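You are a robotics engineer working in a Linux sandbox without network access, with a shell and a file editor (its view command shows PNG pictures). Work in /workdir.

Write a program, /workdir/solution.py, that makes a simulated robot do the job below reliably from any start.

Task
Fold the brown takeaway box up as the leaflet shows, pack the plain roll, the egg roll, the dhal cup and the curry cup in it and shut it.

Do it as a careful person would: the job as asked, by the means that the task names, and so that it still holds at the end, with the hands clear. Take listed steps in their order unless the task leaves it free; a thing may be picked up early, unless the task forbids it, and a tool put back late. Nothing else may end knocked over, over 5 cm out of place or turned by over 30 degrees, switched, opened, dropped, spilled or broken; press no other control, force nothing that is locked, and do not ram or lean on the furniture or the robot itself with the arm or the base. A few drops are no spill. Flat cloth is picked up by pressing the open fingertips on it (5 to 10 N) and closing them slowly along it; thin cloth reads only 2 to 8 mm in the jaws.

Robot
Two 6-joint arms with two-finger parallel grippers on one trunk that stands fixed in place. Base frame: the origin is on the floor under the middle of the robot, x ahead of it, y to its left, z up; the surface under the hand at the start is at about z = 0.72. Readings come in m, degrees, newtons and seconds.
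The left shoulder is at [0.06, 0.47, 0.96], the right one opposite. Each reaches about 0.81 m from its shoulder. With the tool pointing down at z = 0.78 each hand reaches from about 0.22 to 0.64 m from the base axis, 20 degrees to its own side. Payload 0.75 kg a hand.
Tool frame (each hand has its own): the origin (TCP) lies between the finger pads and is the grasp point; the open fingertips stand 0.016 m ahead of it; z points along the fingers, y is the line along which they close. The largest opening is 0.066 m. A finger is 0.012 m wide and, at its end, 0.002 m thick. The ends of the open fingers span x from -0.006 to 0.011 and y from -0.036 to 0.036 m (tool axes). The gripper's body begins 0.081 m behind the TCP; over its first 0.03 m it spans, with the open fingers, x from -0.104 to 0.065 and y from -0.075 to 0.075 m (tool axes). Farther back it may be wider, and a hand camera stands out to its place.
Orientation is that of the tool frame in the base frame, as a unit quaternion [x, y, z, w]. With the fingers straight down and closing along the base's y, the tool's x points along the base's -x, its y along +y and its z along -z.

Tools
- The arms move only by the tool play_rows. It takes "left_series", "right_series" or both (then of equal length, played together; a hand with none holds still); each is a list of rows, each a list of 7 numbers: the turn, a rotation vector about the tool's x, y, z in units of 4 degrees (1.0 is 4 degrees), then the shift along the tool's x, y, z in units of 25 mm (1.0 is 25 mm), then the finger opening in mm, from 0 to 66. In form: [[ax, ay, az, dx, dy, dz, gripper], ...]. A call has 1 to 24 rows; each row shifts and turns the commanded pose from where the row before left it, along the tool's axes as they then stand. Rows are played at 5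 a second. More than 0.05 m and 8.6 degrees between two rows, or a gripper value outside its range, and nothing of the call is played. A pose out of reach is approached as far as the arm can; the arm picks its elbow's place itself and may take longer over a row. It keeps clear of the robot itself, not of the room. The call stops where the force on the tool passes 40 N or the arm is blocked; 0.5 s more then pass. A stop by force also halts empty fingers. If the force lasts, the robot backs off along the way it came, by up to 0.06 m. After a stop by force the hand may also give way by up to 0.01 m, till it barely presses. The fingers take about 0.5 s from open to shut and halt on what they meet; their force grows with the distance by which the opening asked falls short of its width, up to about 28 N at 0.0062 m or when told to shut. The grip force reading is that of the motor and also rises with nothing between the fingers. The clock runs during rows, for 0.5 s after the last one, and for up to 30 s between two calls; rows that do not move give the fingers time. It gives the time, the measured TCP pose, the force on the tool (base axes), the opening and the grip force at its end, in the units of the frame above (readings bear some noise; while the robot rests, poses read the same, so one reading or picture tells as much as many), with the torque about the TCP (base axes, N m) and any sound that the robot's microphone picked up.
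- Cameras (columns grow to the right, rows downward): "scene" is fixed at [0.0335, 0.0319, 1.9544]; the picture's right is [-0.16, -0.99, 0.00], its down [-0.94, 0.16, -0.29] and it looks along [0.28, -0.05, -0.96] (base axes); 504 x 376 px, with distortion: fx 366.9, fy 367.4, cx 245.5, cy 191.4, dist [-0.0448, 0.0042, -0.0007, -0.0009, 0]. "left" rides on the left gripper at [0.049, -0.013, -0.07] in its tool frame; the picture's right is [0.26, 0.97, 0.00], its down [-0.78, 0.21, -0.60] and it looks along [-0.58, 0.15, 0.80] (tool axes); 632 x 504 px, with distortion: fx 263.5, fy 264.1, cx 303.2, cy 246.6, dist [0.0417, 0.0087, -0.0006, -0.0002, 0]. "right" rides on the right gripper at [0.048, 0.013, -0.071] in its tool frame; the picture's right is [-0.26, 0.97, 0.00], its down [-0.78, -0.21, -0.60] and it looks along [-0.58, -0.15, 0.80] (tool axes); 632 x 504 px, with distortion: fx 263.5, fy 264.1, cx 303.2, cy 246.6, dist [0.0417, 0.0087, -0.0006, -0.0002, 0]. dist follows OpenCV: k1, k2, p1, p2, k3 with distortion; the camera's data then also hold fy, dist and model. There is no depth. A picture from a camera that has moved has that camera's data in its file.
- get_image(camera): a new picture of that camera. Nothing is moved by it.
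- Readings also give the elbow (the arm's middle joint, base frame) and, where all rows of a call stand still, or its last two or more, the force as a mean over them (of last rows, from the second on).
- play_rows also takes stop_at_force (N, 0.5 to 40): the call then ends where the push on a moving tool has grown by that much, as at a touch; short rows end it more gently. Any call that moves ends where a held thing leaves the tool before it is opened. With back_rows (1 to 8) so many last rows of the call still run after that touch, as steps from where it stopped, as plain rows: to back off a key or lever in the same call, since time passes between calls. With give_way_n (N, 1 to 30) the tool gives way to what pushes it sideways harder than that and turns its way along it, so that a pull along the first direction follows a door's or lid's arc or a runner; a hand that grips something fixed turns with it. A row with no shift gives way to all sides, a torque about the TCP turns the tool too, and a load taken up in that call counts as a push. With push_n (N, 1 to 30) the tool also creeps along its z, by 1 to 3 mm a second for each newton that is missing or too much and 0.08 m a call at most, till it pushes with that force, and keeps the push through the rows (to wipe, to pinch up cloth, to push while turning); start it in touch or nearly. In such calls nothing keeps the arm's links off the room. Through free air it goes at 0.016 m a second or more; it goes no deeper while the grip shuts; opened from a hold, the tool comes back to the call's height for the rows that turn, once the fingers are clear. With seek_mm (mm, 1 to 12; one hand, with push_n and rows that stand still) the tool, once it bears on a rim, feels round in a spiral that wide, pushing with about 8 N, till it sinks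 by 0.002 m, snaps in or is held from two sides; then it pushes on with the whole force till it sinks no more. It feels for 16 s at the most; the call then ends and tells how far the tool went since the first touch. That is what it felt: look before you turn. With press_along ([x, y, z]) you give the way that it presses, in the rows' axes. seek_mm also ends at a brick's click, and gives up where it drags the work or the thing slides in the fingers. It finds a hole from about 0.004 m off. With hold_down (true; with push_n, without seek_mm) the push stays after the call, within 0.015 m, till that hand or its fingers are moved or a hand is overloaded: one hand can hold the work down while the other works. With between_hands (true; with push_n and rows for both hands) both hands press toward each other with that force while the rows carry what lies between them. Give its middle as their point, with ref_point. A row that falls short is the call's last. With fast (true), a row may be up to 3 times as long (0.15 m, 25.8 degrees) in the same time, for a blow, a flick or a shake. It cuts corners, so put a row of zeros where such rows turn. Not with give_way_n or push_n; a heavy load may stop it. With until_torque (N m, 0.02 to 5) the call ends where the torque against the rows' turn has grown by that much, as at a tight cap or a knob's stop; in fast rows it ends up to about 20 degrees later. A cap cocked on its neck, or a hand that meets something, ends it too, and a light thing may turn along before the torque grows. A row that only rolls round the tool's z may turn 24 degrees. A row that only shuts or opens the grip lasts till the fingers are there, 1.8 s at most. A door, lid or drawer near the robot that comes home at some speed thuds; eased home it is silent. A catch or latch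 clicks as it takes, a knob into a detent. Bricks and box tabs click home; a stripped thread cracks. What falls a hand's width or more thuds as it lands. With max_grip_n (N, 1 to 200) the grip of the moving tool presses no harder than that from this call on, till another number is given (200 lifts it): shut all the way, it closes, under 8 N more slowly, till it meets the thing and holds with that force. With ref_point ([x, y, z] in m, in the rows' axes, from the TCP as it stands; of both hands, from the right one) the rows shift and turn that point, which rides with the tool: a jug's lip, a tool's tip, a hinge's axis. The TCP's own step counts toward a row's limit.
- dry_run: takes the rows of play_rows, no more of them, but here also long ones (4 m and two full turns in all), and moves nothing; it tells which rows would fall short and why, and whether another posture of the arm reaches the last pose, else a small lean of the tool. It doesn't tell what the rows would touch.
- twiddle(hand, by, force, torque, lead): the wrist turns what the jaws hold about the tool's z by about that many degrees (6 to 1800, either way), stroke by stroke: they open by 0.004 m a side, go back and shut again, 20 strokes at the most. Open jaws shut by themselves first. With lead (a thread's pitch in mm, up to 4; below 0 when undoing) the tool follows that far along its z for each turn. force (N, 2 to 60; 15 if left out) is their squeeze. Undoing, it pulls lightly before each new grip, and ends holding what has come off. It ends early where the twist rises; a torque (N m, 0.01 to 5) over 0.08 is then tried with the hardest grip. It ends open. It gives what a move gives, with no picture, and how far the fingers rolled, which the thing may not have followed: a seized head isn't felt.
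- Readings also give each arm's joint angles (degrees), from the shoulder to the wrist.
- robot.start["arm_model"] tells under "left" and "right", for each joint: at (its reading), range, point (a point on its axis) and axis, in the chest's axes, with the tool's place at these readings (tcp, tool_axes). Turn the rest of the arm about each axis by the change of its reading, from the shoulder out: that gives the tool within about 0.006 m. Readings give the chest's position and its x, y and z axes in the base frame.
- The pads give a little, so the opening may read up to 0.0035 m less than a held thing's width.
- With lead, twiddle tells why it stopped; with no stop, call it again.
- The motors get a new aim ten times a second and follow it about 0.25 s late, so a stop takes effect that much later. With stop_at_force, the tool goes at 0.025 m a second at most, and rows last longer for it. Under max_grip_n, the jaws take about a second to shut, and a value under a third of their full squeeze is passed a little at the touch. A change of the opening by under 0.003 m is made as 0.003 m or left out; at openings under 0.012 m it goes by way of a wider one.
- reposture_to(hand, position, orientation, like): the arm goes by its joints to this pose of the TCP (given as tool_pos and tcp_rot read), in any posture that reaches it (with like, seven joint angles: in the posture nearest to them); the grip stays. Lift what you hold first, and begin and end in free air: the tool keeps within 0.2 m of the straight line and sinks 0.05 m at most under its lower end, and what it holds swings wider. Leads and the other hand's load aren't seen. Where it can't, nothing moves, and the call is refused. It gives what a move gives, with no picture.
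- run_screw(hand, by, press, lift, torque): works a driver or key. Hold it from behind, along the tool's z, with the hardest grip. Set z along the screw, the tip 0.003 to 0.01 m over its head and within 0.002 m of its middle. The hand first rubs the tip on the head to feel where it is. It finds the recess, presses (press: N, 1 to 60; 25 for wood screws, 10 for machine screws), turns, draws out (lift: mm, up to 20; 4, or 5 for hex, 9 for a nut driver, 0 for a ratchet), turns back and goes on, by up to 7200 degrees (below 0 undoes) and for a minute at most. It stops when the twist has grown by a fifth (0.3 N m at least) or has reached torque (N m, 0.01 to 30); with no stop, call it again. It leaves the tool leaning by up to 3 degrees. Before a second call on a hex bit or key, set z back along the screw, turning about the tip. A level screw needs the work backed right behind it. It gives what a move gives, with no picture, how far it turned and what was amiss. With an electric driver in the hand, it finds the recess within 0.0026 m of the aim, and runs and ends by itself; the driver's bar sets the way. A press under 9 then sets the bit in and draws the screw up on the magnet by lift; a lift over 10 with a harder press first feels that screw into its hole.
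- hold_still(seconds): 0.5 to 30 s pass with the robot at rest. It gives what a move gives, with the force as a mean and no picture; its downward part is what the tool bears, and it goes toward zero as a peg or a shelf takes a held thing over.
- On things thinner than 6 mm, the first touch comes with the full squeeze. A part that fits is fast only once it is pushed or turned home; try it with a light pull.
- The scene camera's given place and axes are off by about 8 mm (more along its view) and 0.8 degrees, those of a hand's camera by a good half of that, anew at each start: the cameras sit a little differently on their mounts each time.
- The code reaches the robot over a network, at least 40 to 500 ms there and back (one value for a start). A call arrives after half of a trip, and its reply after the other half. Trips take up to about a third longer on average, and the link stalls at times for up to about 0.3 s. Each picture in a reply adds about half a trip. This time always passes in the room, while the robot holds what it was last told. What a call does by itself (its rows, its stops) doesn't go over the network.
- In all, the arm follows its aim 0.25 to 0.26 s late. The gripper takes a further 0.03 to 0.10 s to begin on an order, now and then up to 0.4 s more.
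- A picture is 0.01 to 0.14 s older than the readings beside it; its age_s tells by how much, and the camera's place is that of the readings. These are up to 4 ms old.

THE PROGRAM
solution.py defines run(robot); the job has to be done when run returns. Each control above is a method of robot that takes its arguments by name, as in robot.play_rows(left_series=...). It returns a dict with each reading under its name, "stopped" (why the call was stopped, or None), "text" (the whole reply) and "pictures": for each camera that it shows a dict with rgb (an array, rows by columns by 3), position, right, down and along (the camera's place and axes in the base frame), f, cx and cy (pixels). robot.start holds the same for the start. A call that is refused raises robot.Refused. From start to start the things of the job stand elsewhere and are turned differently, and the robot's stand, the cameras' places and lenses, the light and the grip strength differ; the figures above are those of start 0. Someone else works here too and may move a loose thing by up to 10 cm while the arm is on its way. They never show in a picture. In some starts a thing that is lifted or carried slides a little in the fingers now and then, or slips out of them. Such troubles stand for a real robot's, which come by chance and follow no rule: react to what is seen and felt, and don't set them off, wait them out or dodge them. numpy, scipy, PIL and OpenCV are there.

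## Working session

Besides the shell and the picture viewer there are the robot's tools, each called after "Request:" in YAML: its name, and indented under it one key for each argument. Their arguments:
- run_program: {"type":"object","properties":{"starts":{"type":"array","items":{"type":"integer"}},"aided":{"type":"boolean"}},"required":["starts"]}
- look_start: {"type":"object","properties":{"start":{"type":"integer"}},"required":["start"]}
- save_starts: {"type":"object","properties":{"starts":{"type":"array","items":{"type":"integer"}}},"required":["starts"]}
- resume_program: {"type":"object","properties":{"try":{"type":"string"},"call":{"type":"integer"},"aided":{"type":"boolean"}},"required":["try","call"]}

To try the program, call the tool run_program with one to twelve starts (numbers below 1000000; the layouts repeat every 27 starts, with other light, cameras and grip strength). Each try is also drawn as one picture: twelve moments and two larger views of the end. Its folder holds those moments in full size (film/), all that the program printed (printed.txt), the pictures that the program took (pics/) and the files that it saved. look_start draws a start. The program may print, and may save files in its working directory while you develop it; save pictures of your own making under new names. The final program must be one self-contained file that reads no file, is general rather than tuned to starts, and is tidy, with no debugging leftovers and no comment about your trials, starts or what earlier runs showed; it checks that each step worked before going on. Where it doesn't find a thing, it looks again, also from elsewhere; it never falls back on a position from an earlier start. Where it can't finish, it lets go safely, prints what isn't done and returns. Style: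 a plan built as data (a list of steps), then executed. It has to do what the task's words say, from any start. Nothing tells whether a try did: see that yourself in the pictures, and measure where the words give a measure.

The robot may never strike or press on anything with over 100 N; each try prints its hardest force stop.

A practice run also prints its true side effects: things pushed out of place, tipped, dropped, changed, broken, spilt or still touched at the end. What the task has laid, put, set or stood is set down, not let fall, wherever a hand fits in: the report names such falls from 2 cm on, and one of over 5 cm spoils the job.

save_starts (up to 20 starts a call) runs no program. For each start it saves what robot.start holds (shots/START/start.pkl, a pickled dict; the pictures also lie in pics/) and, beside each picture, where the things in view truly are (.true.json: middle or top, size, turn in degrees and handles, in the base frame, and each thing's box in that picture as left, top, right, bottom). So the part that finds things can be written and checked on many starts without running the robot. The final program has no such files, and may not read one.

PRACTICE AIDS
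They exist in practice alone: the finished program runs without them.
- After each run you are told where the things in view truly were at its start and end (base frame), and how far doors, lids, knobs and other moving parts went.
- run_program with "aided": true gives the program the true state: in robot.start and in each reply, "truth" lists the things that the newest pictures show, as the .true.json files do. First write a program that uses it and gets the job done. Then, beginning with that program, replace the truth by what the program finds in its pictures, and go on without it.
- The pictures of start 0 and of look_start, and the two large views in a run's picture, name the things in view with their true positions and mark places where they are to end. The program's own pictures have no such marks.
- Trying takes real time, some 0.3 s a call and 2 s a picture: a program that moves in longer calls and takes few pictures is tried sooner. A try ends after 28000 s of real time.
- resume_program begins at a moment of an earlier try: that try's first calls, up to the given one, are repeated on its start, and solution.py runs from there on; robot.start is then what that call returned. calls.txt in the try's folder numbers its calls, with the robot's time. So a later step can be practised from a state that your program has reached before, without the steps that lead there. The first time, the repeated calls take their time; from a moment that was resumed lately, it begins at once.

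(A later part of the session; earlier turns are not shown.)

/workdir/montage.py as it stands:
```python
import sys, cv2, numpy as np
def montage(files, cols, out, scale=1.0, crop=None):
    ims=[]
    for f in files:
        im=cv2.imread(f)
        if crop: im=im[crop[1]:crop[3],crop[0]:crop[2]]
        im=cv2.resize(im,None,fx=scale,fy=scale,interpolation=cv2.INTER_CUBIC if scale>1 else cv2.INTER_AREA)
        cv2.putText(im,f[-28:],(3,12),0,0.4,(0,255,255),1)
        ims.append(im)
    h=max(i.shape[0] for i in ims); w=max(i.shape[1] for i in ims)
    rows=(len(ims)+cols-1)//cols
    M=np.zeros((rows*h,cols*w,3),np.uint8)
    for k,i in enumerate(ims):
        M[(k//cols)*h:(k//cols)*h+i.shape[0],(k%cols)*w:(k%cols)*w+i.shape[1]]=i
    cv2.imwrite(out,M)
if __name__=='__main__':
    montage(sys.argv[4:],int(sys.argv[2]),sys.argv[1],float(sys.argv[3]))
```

```bash
cd /workdir; python3 -c "import mujoco; print(mujoco.__version__)"; ls runs/004_start12/pics/*.png; python3 montage.py v/a.png 3 1 runs/004_start12/pics/0[0-9][1-9]_*t.png runs/004_start12/pics/0[1-9]0_*t.png
```

```text
3.10.0
runs/004_start12/pics/000_left.png
runs/004_start12/pics/000_right.png
runs/004_start12/pics/000_scene.png
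runs/004_start12/pics/002_left.png
runs/004_start12/pics/004_left.png
runs/004_start12/pics/007_left.png
runs/004_start12/pics/012_right.png
runs/004_start12/pics/014_right.png
runs/004_start12/pics/016_right.png
runs/004_start12/pics/019_right.png
runs/004_start12/pics/021_right.png
runs/004_start12/pics/023_right.png
runs/004_start12/pics/026_scene.png[ WARN:0@0.094] global loadsave.cpp:275 findDecoder imread_('runs/004_start12/pics/0[1-9]0_*t.png'): can't open/read file: check file path/integrity
Traceback (most recent call last):
  File "/workdir/montage.py", line 17, in <module>
    montage(sys.argv[4:],int(sys.argv[2]),sys.argv[1],float(sys.argv[3]))
    ~~~~~~~^^^^^^^^^^^^^^^^^^^^^^^^^^^^^^^^^^^^^^^^^^^^^^^^^^^^^^^^^^^^^^
  File "/workdir/montage.py", line 7, in montage
    im=cv2.resize(im,None,fx=scale,fy=scale,interpolation=cv2.INTER_CUBIC if scale>1 else cv2.INTER_AREA)
cv2.error: OpenCV(4.12.0) /io/opencv/modules/imgproc/src/resize.cpp:4208: error: (-215:Assertion failed) !ssize.empty() in function 'resize'
```

View /workdir/v/a.png

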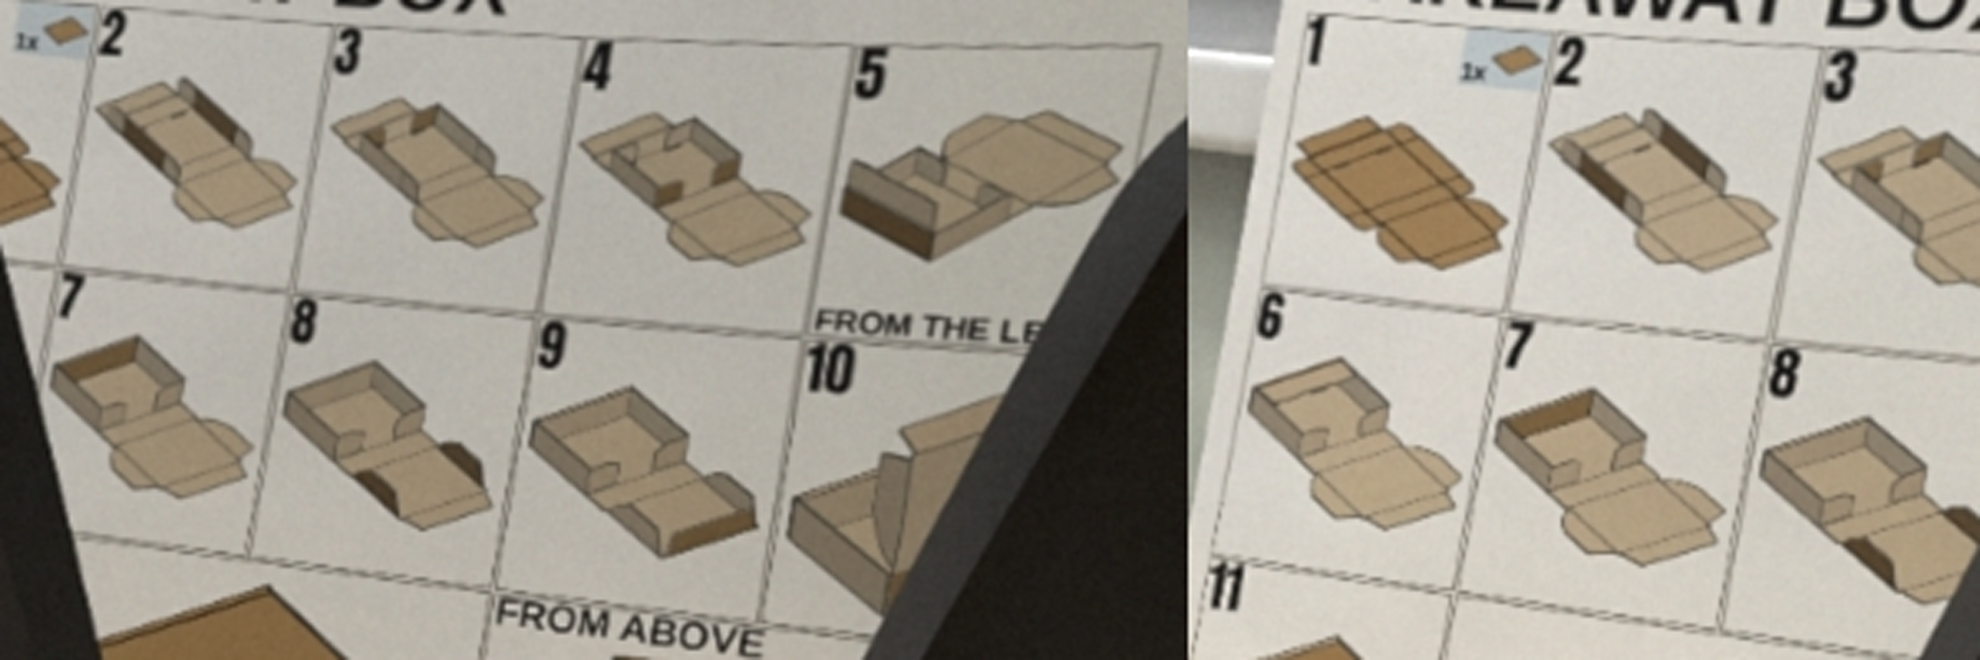

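```bash
cd /workdir; d=runs/004_start12/pics; python3 montage.py v/a.png 3 1 $d/002_left.png $d/004_left.png $d/007_left.png $d/01?_right.png $d/02?_right.png
```

```text
(no output)
```

View /workdir/v/a.png

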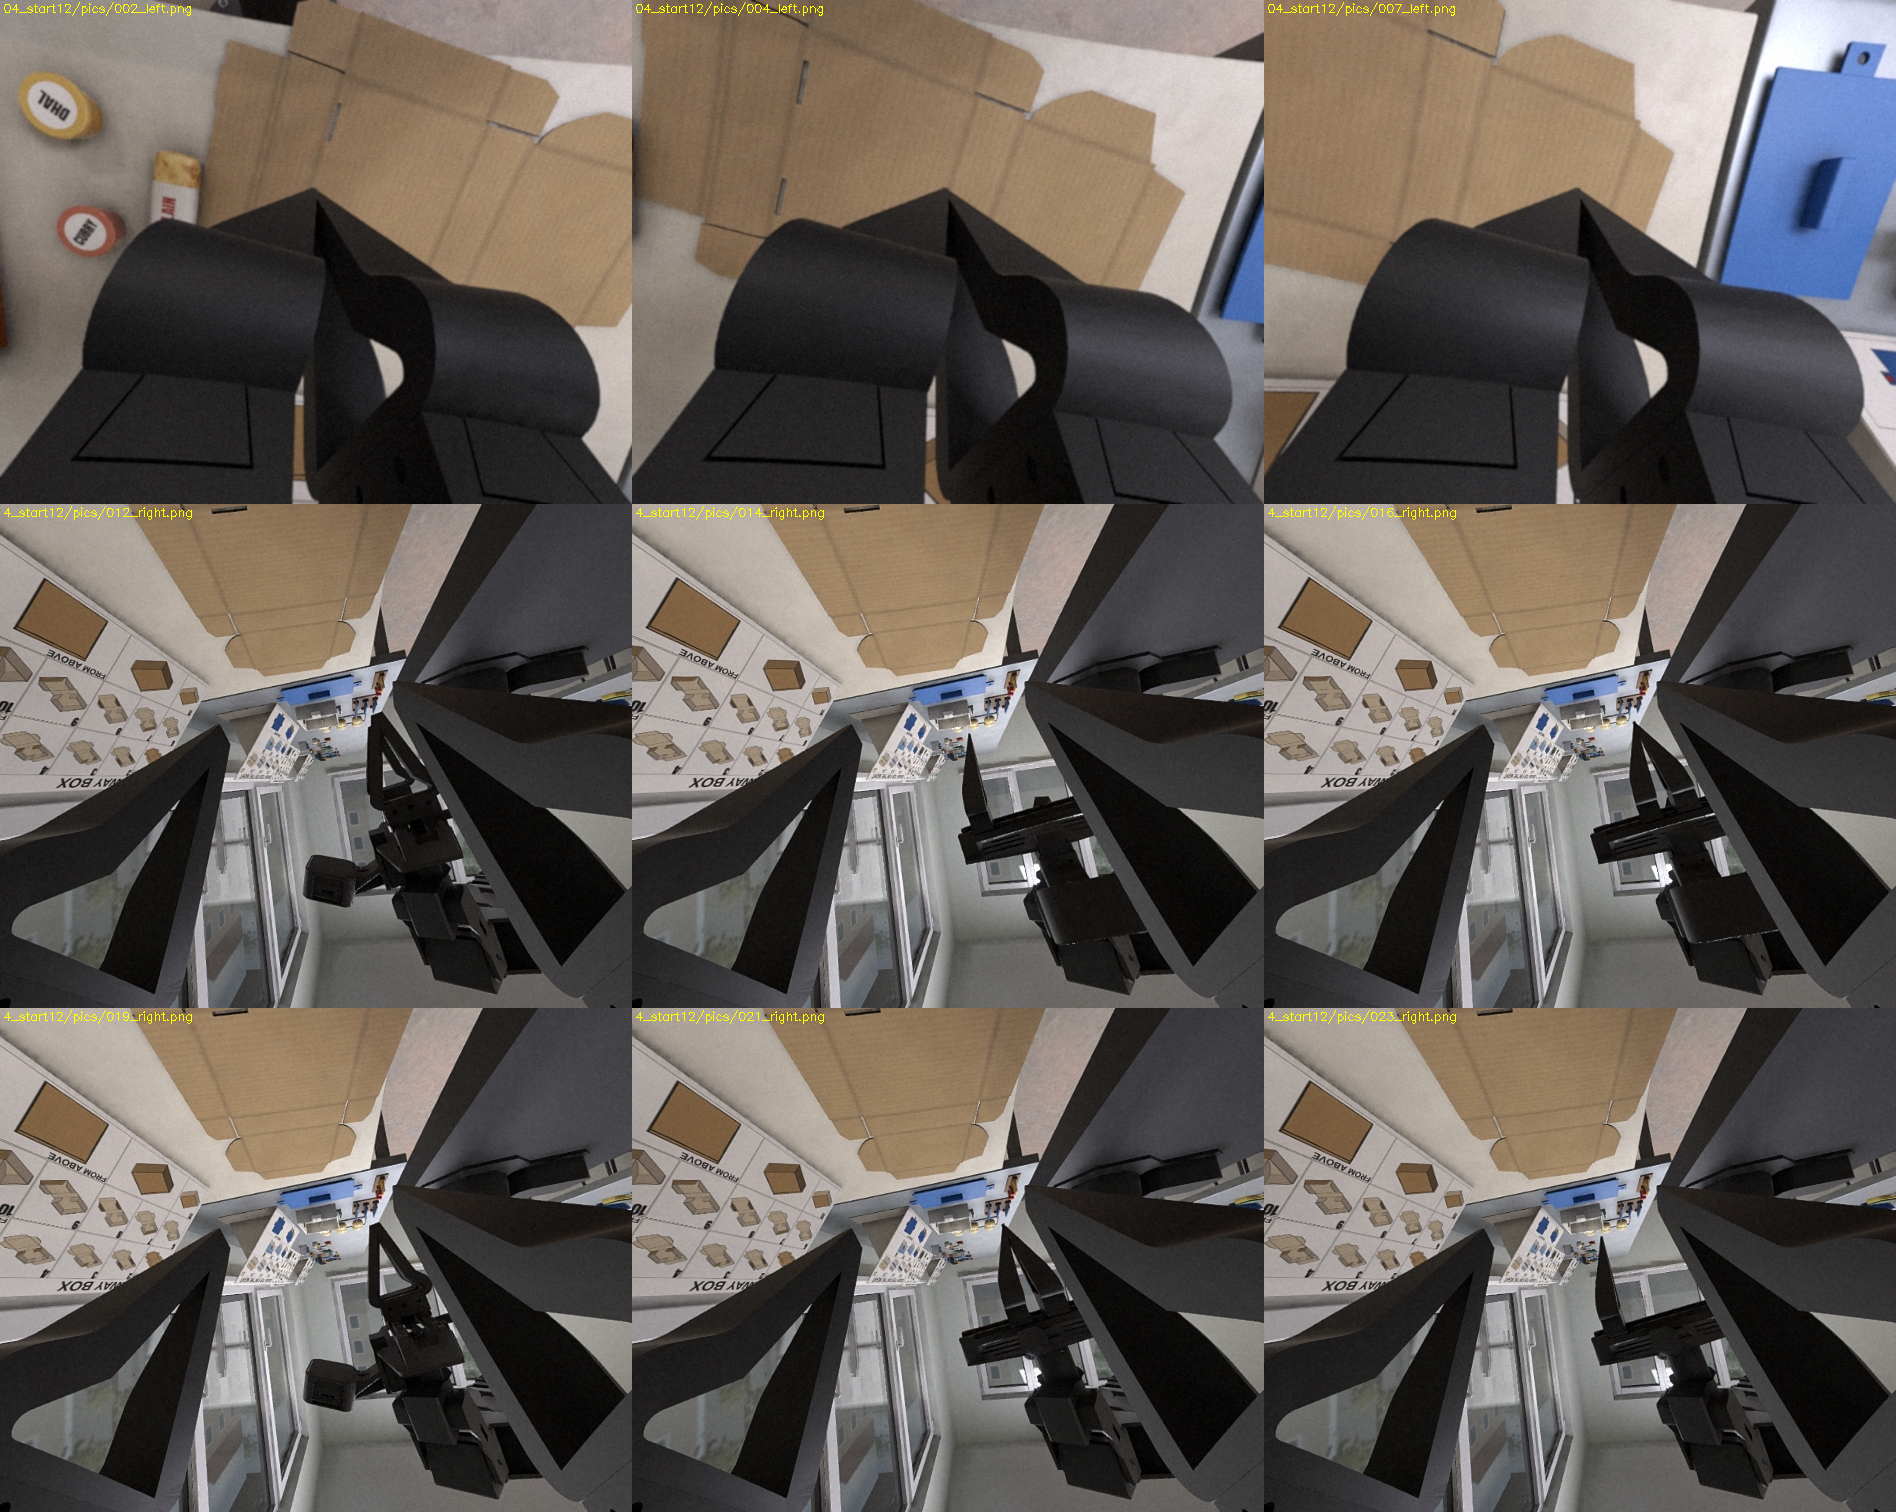

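```bash
cd /workdir; cat > dev.py <<'E'
import json, cv2, numpy as np, pickle
from scipy.spatial.transform import Rotation as Rot
np.set_printoptions(precision=4, suppress=True, linewidth=170)
def loadpic(path):
    d=json.load(open(path.replace('.png','.json')))
    d={k:(np.array(v,float) if isinstance(v,list) else v) for k,v in d.items()}
    d['rgb']=cv2.imread(path)[:,:,::-1].copy()
    return d
def camT(p):
    T=np.eye(4); R=np.c_[p['right'],p['down'],p['along']]
    u,_,vt=np.linalg.svd(R); T[:3,:3]=u@vt; T[:3,3]=p['position']; return T
def Kof(p): return np.array([[p['f'],0,p['cx']],[0,p['fy'],p['cy']],[0,0,1.]])
def proj(p,P,T=None):
    T=camT(p) if T is None else T
    Q=(np.asarray(P,float)-T[:3,3])@T[:3,:3]
    x,y=Q[...,0]/Q[...,2],Q[...,1]/Q[...,2]; k1,k2,p1,p2,k3=p['dist']; r2=x*x+y*y
    s=1+k1*r2+k2*r2*r2
    return np.stack([p['f']*(x*s+2*p1*x*y+p2*(r2+2*x*x))+p['cx'],p['fy']*(y*s+p1*(r2+2*y*y)+2*p2*x*y)+p['cy']],-1)
def truth(i):
    th={}
    for c in ['scene','left','right']:
        for t in json.load(open(f'/workdir/shots/{i}/pics/000_{c}.true.json'))['things']: th[t['name']]=t
    return th
def boxT(i):
    b=truth(i)['brown takeaway box']; T=np.eye(4); T[:3,:3]=Rot.from_euler('z',b['yaw'],degrees=True).as_matrix(); T[:3,3]=[*b['centre'][:2],0.72]; return T
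E
python3 -c "
from dev import *
out=[]
for i,f in ((0,'003_start0/pics/017_left'),(0,'003_start0/pics/022_left'),(12,'004_start12/pics/004_left')):
    p=loadpic('runs/'+f+'.png'); B=boxT(i)
    ys,xs=np.meshgrid(np.arange(-0.22,0.36,0.0007),np.arange(-0.17,0.17,0.0007))
    P=np.stack([xs,ys,0*xs+0.003],-1)@B[:3,:3].T+B[:3,3]
    uv=proj(p,P).astype(np.float32)
    im=cv2.remap(p['rgb'],uv[...,0],uv[...,1],cv2.INTER_CUBIC)[:,:,::-1].copy()
    for x in (-.0965,.0965):
        for y in (-.0815,.0815): cv2.circle(im,(int((y+.22)/.0007),int((x+.17)/.0007)),3,(0,0,255),1)
    out.append(im)
cv2.imwrite('v/a.png',np.vstack([np.hstack(out[:2]),np.hstack([out[2],out[2]*0])]))
"
```

```text
(no output)
```

View /workdir/v/a.png

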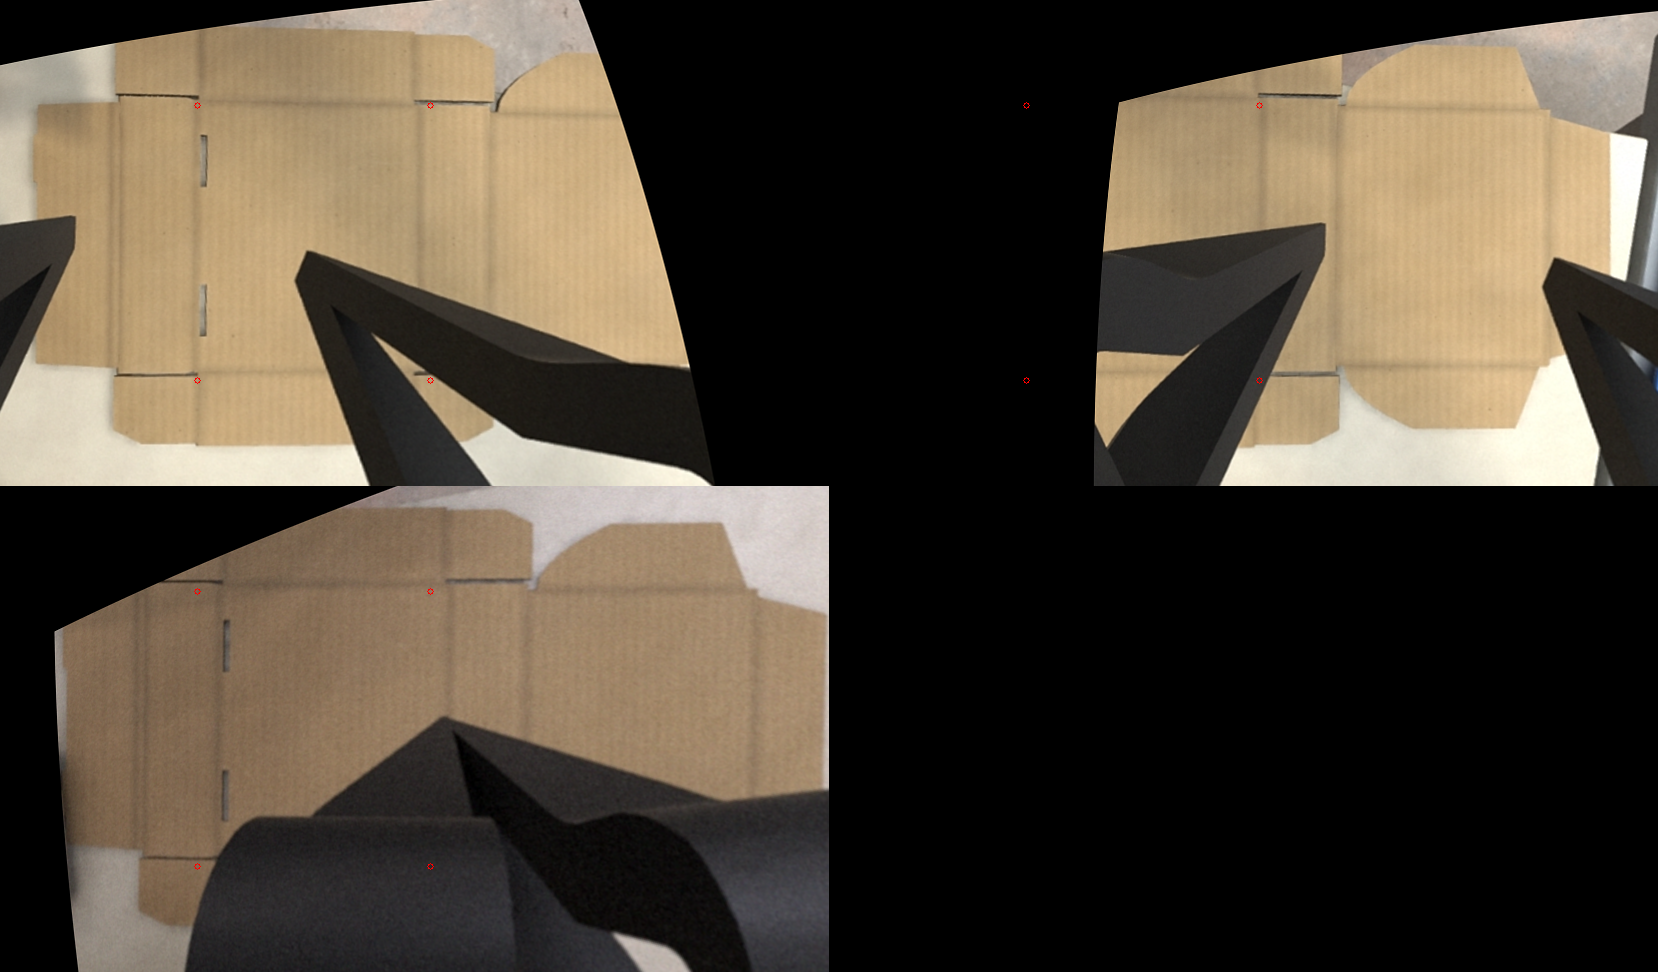

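```bash
cd /workdir; python3 -c "
from dev import *
loc={}
for i in range(27):
    th=truth(i); c=np.array(th['brown takeaway box']['centre'])
    # refine yaw from panel centres on the centre line
    n=d=0; v=np.zeros(2)
    for k,s in (('lid',1),('back wall',1),('front wall',-1),('wall top',-1),('inner wall',-1)):
        t=th.get('brown takeaway box '+k)
        if t:
            for key in ('centre','pivot'):
                w=(np.array(t[key])-c)[:2]*s; v+=w*np.linalg.norm(w)
    a=np.arctan2(v[1],v[0])-np.pi/2
    R=Rot.from_euler('z',a).as_matrix()
    for n,t in th.items():
        if 'pivot' in t:
            loc.setdefault(n,[]).append(np.r_[R.T@(np.array(t['centre'])-c*[1,1,0]),R.T@(np.array(t['pivot'])-c*[1,1,0])])
for n,v in sorted(loc.items()): print(n[19:].ljust(18),len(v),np.mean(v,0))
"
python3 -c "
import sys; sys.path.insert(0,'/workdir')
from dev import *
out=[]
# rectify with homography from crease crossings
for i,f,px in ((0,'003_start0/pics/017_left',[(199,99),(421,104),(197,372),(420,371)]),(0,'003_start0/pics/022_left',None)):
    p=loadpic('/workdir/runs/'+f+'.png'); B=boxT(i)
    ys,xs=np.meshgrid(np.arange(-0.21,0.0,0.0003) if px else np.arange(0.06,0.35,0.0003),np.arange(-0.16,0.16,0.0003))
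    P=np.stack([xs,ys,0*xs+0.003],-1)@B[:3,:3].T+B[:3,3]
    uv=proj(p,P).astype(np.float32)
    out.append(cv2.remap(p['rgb'],uv[...,0],uv[...,1],cv2.INTER_CUBIC)[:,:,::-1].copy())
cv2.imwrite('/workdir/v/a.png',np.hstack(out))
"
```

```text
back wall          27 [0.0002 0.1083 0.721  0.     0.0815 0.721 ]
front wall         27 [ 0.0001 -0.1083  0.721   0.0001 -0.0816  0.721 ]
inner wall         18 [ 0.0001 -0.1675  0.721   0.0001 -0.1415  0.721 ]
left back ear      27 [-0.1228  0.1074  0.721  -0.1236  0.0781  0.721 ]
left front ear     24 [-0.1229 -0.1077  0.721  -0.1236 -0.0782  0.721 ]
left lid wing      13 [-0.1122  0.2145  0.721  -0.0918  0.2112  0.721 ]
left side          26 [-0.123  -0.      0.721  -0.0963 -0.0001  0.721 ]
lid                14 [0.0001 0.2113 0.721  0.0001 0.1346 0.721 ]
right back ear     15 [0.1232 0.1077 0.721  0.1238 0.0783 0.721 ]
right front ear    14 [ 0.1232 -0.1073  0.721   0.1239 -0.0782  0.721 ]
right lid wing     5 [0.1125 0.2147 0.721  0.0921 0.2115 0.721 ]
right side         23 [ 0.1234 -0.0001  0.721   0.0966  0.      0.721 ]
wall top           24 [ 0.0001 -0.1382  0.721   0.     -0.1347  0.721 ]
```

View /workdir/v/a.png

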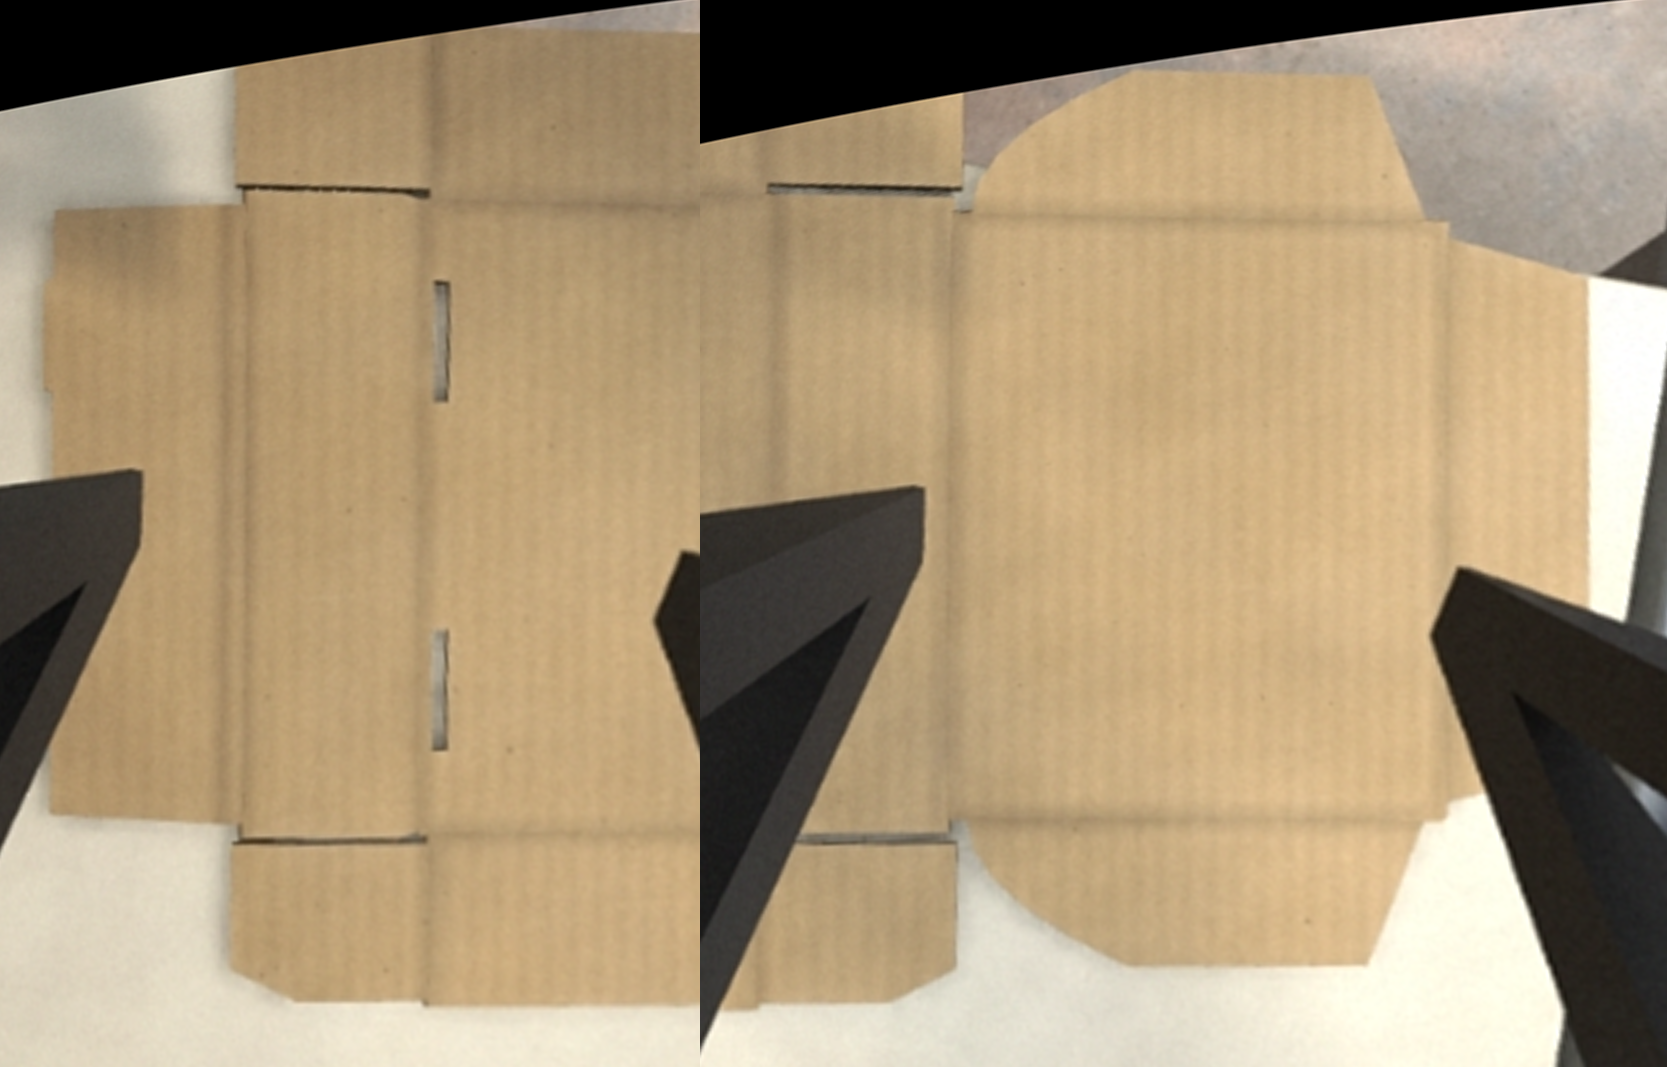

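```bash
cd /workdir; python3 -c "
from dev import *
for i in range(0,27,2):
    s=pickle.load(open(f'shots/{i}/start.pkl','rb'))
    o=''
    for h in ('left','right'):
        R=Rot.from_quat(s[h+'_tcp_rot']).as_matrix(); p=s['pictures'][h]
        o+=f\" {R.T@(p['position']-s[h+'_tool_pos'])} {(R.T@p['along']).round(2)} f={p['f']} {p['rgb'].shape[:2]}\"
    p=s['pictures']['scene']
    print(i,o,p['position'].round(2),p['f'],p['rgb'].shape[:2], s['left_width'])
ims=[]
for i in (0,3,6,9,13,16,18,22):
    ims.append(cv2.imread(f'shots/{i}/pics/000_left.png'))
cv2.imwrite('v/a.png',cv2.resize(np.vstack([np.hstack(ims[:4]),np.hstack(ims[4:])]),None,fx=.7,fy=.7,interpolation=cv2.INTER_AREA))
"
```

```text
0  [ 0.0492 -0.0119 -0.0713] [-0.58  0.15  0.8 ] f=263.5 (504, 632) [ 0.0488  0.0125 -0.0706] [-0.58 -0.15  0.8 ] f=263.5 (504, 632) [0.03 0.03 1.95] 366.9 (376, 504) 0.066
2  [ 0.0486 -0.0136 -0.0717] [-0.58  0.15  0.8 ] f=263.5 (504, 632) [ 0.0475  0.0127 -0.0709] [-0.58 -0.15  0.8 ] f=263.5 (504, 632) [0.22 0.84 1.56] 356.1 (376, 504) 0.0661
4  [ 0.0485 -0.0133 -0.0716] [-0.58  0.15  0.8 ] f=263.5 (504, 632) [ 0.0478  0.0128 -0.0709] [-0.58 -0.15  0.8 ] f=263.5 (504, 632) [0.07 0.24 1.72] 458.6 (376, 504) 0.066
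6  [ 0.0475 -0.0115 -0.0718] [-0.58  0.15  0.8 ] f=263.5 (504, 632) [ 0.0494  0.013  -0.07  ] [-0.58 -0.15  0.8 ] f=263.5 (504, 632) [0.13 0.2  1.68] 476.6 (376, 504) 0.0659
8  [ 0.0473 -0.0122 -0.072 ] [-0.58  0.15  0.8 ] f=263.5 (504, 632) [ 0.0481  0.0127 -0.0707] [-0.58 -0.15  0.8 ] f=263.5 (504, 632) [ 0.17 -0.03  1.71] 338.4 (376, 504) 0.066
10  [ 0.0515 -0.013  -0.0703] [-0.58  0.15  0.8 ] f=263.5 (504, 632) [ 0.0481  0.0125 -0.071 ] [-0.58 -0.16  0.8 ] f=263.5 (504, 632) [0.25 0.31 1.76] 409.9 (376, 504) 0.066
12  [ 0.0488 -0.0125 -0.0719] [-0.58  0.15  0.8 ] f=263.5 (504, 632) [ 0.0485  0.0124 -0.0709] [-0.58 -0.15  0.8 ] f=263.5 (504, 632) [ 0.12 -0.01  1.68] 429.4 (376, 504) 0.066
14  [ 0.0476 -0.0137 -0.0721] [-0.58  0.16  0.8 ] f=263.5 (504, 632) [ 0.0474  0.0127 -0.0707] [-0.58 -0.15  0.8 ] f=263.5 (504, 632) [0.21 0.23 1.78] 409.5 (376, 504) 0.0659
16  [ 0.0487 -0.0121 -0.0718] [-0.58  0.15  0.8 ] f=263.5 (504, 632) [ 0.0478  0.0126 -0.0708] [-0.58 -0.15  0.8 ] f=263.5 (504, 632) [0.36 1.19 1.58] 490.3 (376, 504) 0.066
18  [ 0.0485 -0.0119 -0.0719] [-0.58  0.15  0.8 ] f=263.5 (504, 632) [ 0.0484  0.0124 -0.0708] [-0.58 -0.15  0.8 ] f=263.5 (504, 632) [0.05 0.3  1.72] 484.0 (376, 504) 0.0661
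20  [ 0.0474 -0.0131 -0.0716] [-0.58  0.15  0.8 ] f=263.5 (504, 632) [ 0.0479  0.0129 -0.0707] [-0.58 -0.15  0.8 ] f=263.5 (504, 632) [-0.09  0.11  2.02] 490.3 (376, 504) 0.0661
22  [ 0.0476 -0.0138 -0.0717] [-0.58  0.15  0.8 ] f=263.5 (504, 632) [ 0.0479  0.0128 -0.071 ] [-0.58 -0.15  0.8 ] f=263.5 (504, 632) [0.25 0.79 1.45] 343.5 (376, 504) 0.0661
24  [ 0.0467 -0.0132 -0.0718] [-0.58  0.15  0.8 ] f=263.5 (504, 632) [ 0.0482  0.0133 -0.0707] [-0.58 -0.15  0.8 ] f=263.5 (504, 632) [0.08 0.21 2.06] 490.3 (376, 504) 0.066
26  [ 0.047  -0.0124 -0.0722] [-0.58  0.15  0.8 ] f=263.5 (504, 632) [ 0.0482  0.013  -0.071 ] [-0.58 -0.15  0.8 ] f=263.5 (504, 632) [ 0.14 -0.32  1.57] 476.4 (376, 504) 0.0659
```

View /workdir/v/a.png

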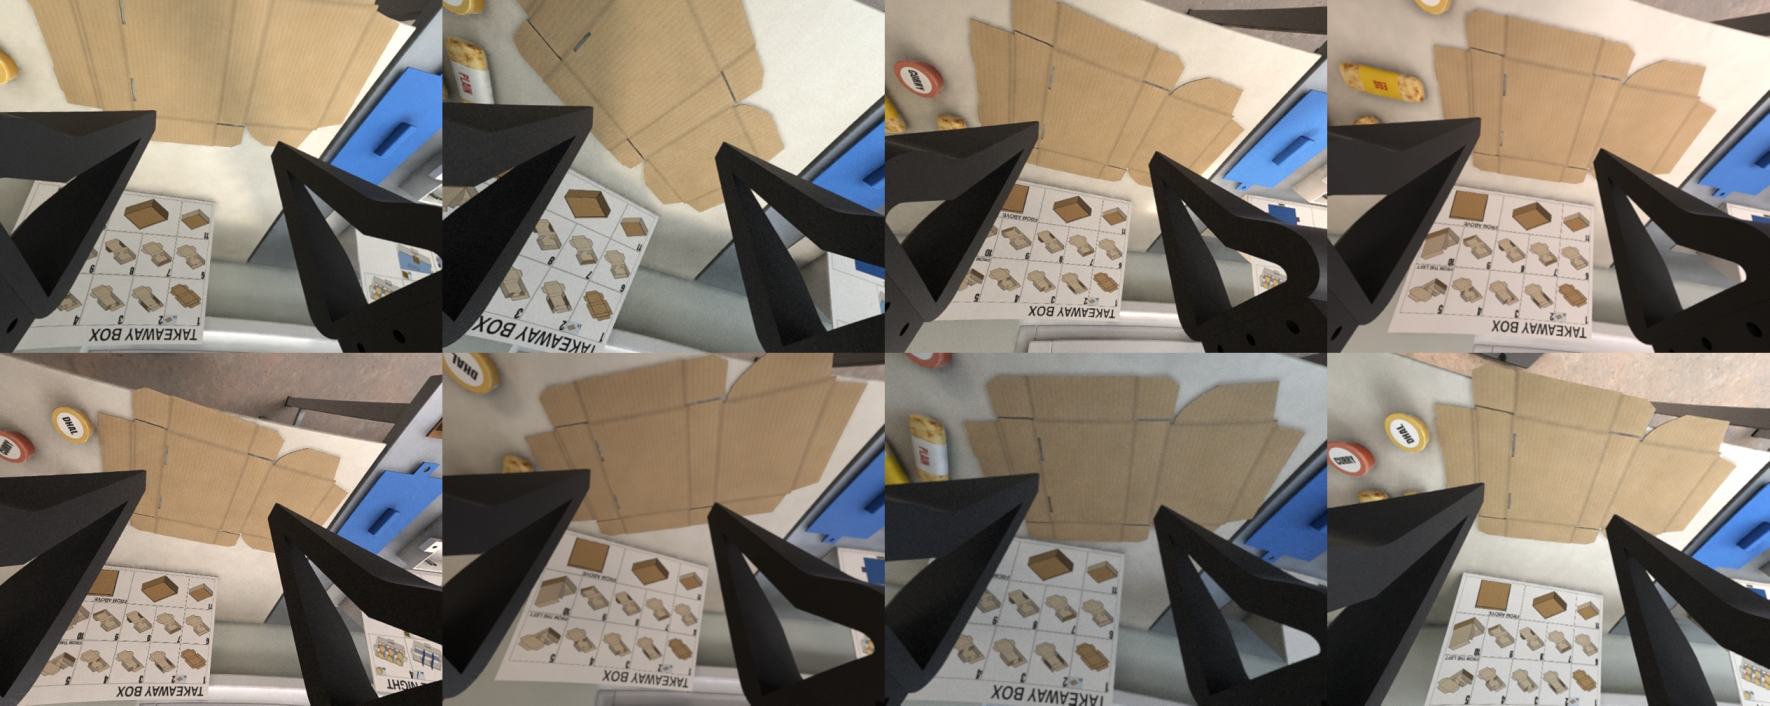

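```bash
cd /workdir; mkdir -p src; cat > src/a_base.py <<'E'
import cv2
import numpy as np
from scipy.spatial.transform import Rotation

HANDS = ("left", "right")
UP = np.array([0.0, 0.0, 1.0])


# ---------------------------------------------------------------- frames

def unit(v):
    v = np.asarray(v, float)
    return v / np.linalg.norm(v, axis=-1, keepdims=True)


def rotation(vector):
    return cv2.Rodrigues(np.asarray(vector, float))[0]


def turn(axis, degrees):
    return rotation(unit(axis) * np.radians(degrees))


def turn_vector(R):
    return Rotation.from_matrix(R).as_rotvec()


def frame(R=None, p=(0, 0, 0)):
    T = np.eye(4)
    if R is not None:
        T[:3, :3] = R
    T[:3, 3] = p
    return T


def inverse(T):
    return frame(T[:3, :3].T, -T[:3, :3].T @ T[:3, 3])


def apply(T, points):
    return np.asarray(points, float) @ T[:3, :3].T + T[:3, 3]


def about(point, axis, degrees):
    """The motion that turns about a line."""
    R = turn(axis, degrees)
    return frame(R, np.asarray(point, float) - R @ np.asarray(point, float))


def nudge(six):
    """A small motion from a shift and a rotation vector."""
    return frame(rotation(six[3:6]), six[:3])


def gap(A, B):
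    """Shift and rotation vector from frame A to frame B, in A's axes."""
    D = inverse(A) @ B
    return np.r_[D[:3, 3], turn_vector(D[:3, :3])]


def on_table(x, y, yaw, z=0.0):
    return frame(turn(UP, yaw), (x, y, z))


def yaw_of(T):
    return float(np.degrees(np.arctan2(T[1, 0], T[0, 0])))


# ---------------------------------------------------------------- pictures

class Picture:
    def __init__(self, data):
        self.rgb = np.asarray(data["rgb"])[:, :, :3].astype(np.float32)
        self.height, self.width = self.rgb.shape[:2]
        self.f = np.array([data["f"], data.get("fy", data["f"])], float)
        self.centre = np.array([data["cx"], data["cy"]], float)
        self.dist = np.asarray(data.get("dist", np.zeros(5)), float)
        u, _, vt = np.linalg.svd(np.c_[data["right"], data["down"], data["along"]])
        self.pose = frame(u @ vt, data["position"])
        soft = cv2.GaussianBlur(self.rgb, (0, 0), 0.8)
        self.grey = soft.mean(axis=2)
        self.warmth = (soft[..., 0] - soft[..., 2]) / (soft[..., 0] + soft[..., 2] + 40)

    def project(self, points):
        """Pixels of points that are given in the camera's frame."""
        depth = np.maximum(points[..., 2], 1e-3)
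        x, y = np.clip(points[..., 0] / depth, -3, 3), np.clip(points[..., 1] / depth, -3, 3)
        k1, k2, p1, p2 = self.dist[:4]
        r2 = x * x + y * y
        s = 1 + k1 * r2 + k2 * r2 * r2
        return np.stack([x * s + 2 * p1 * x * y + p2 * (r2 + 2 * x * x),
                         y * s + p1 * (r2 + 2 * y * y) + 2 * p2 * x * y], -1) * self.f + self.centre

    def rays(self, pixels):
        """Directions, in the camera's frame, in which pixels look."""
        K = np.array([[self.f[0], 0, self.centre[0]], [0, self.f[1], self.centre[1]], [0, 0, 1]])
        flat = cv2.undistortPoints(np.asarray(pixels, float).reshape(-1, 1, 2), K, self.dist)[:, 0]
        return np.c_[flat, np.ones(len(flat))]

    def inside(self, pixels, margin=2):
        return ((pixels[..., 0] > margin) & (pixels[..., 0] < self.width - 1 - margin)
                & (pixels[..., 1] > margin) & (pixels[..., 1] < self.height - 1 - margin))


def sample(image, pixels):
    pixels = np.asarray(pixels, np.float32)
    flat = pixels.reshape(-1, pixels.shape[-2], 2)
    values = cv2.remap(image, flat[..., 0], flat[..., 1], cv2.INTER_LINEAR, borderMode=cv2.BORDER_REPLICATE)
    return values.reshape(pixels.shape[:-1] + image.shape[2:])


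def peak(scores, steps):
    """Place and height of the highest score of each row, between the samples."""
    rows = np.arange(len(scores))
    k = np.clip(scores.argmax(axis=1), 1, scores.shape[1] - 2)
    a, b, c = scores[rows, k - 1], scores[rows, k], scores[rows, k + 1]
    shift = np.clip(0.5 * (a - c) / np.minimum(a - 2 * b + c, -1e-9), -1, 1)
    return steps[k] + shift * (steps[1] - steps[0]), b
E
cat > fitfinger.py <<'E'
import sys; exec(open('src/a_base.py').read())
import pickle, json
from scipy.optimize import least_squares
np.set_printoptions(precision=4, suppress=True, linewidth=170)
def mount(h):
    s=1 if h=='left' else -1
    R=np.c_[[0.26*s,0.97,0],[-0.78,0.21*s,-0.6],[-0.58,0.15*s,0.8]]
    u,_,vt=np.linalg.svd(R); return frame(u@vt,(0.0485,-0.0127*s,-0.071))
data=[]
Ms={'left':[],'right':[]}
for i in range(27):
    s=pickle.load(open(f'shots/{i}/start.pkl','rb'))
    for h in HANDS:
        pic=Picture(s['pictures'][h]); T=frame(Rotation.from_quat(s[h+'_tcp_rot']).as_matrix(),s[h+'_tool_pos'])
        Ms[h].append(inverse(T)@pic.pose); data.append((i,h,pic))
M={}
for h in HANDS:
    M[h]=frame(Rotation.from_matrix([m[:3,:3] for m in Ms[h]]).mean().as_matrix(),np.mean([m[:3,3] for m in Ms[h]],0)); print(h,M[h], np.degrees(turn_vector(M[h][:3,:3])))
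pickle.dump(M,open('mounts.pkl','wb'))
# silhouettes: sub-pixel outline of the dark region; corners by polygon fit
out=[]
for i,h,pic in data[:2]+data[12:14]:
    im=pic.rgb[130:330,120:520].astype(np.uint8)
    im=(255*(im/255.)**0.5).astype(np.uint8)
    im=cv2.resize(im[:,:,::-1],None,fx=2.3,fy=2.3,interpolation=cv2.INTER_CUBIC)
    for sy in(-1,1):
        for x,y,z in((-0.006,0.033,0.016),(0.006,0.033,0.016),(0.006,0.035,0.016)):
            u=pic.project(apply(inverse(M[h]),np.array([x,y*sy,z])))
            cv2.circle(im,tuple(((u-[120,130]+.5)*2.3).astype(int)),3,(0,0,255),-1)
    out.append(im)
cv2.imwrite('v/a.png',np.vstack([np.hstack(out[:2]),np.hstack(out[2:])]))
E
python3 fitfinger.py
```

```text
left [[ 0.2561 -0.7755 -0.5771  0.048 ]
 [ 0.9666  0.2056  0.1528 -0.0128]
 [ 0.0002 -0.597   0.8022 -0.0717]
 [ 0.      0.      0.      1.    ]] [-31.1693 -23.9986  72.4213]
right [[-0.2562 -0.7757 -0.5768  0.048 ]
 [ 0.9666 -0.2057 -0.1528  0.0128]
 [-0.0001 -0.5967  0.8025 -0.0708]
 [ 0.      0.      0.      1.    ]] [-25.6827 -33.3645 100.8106]
```

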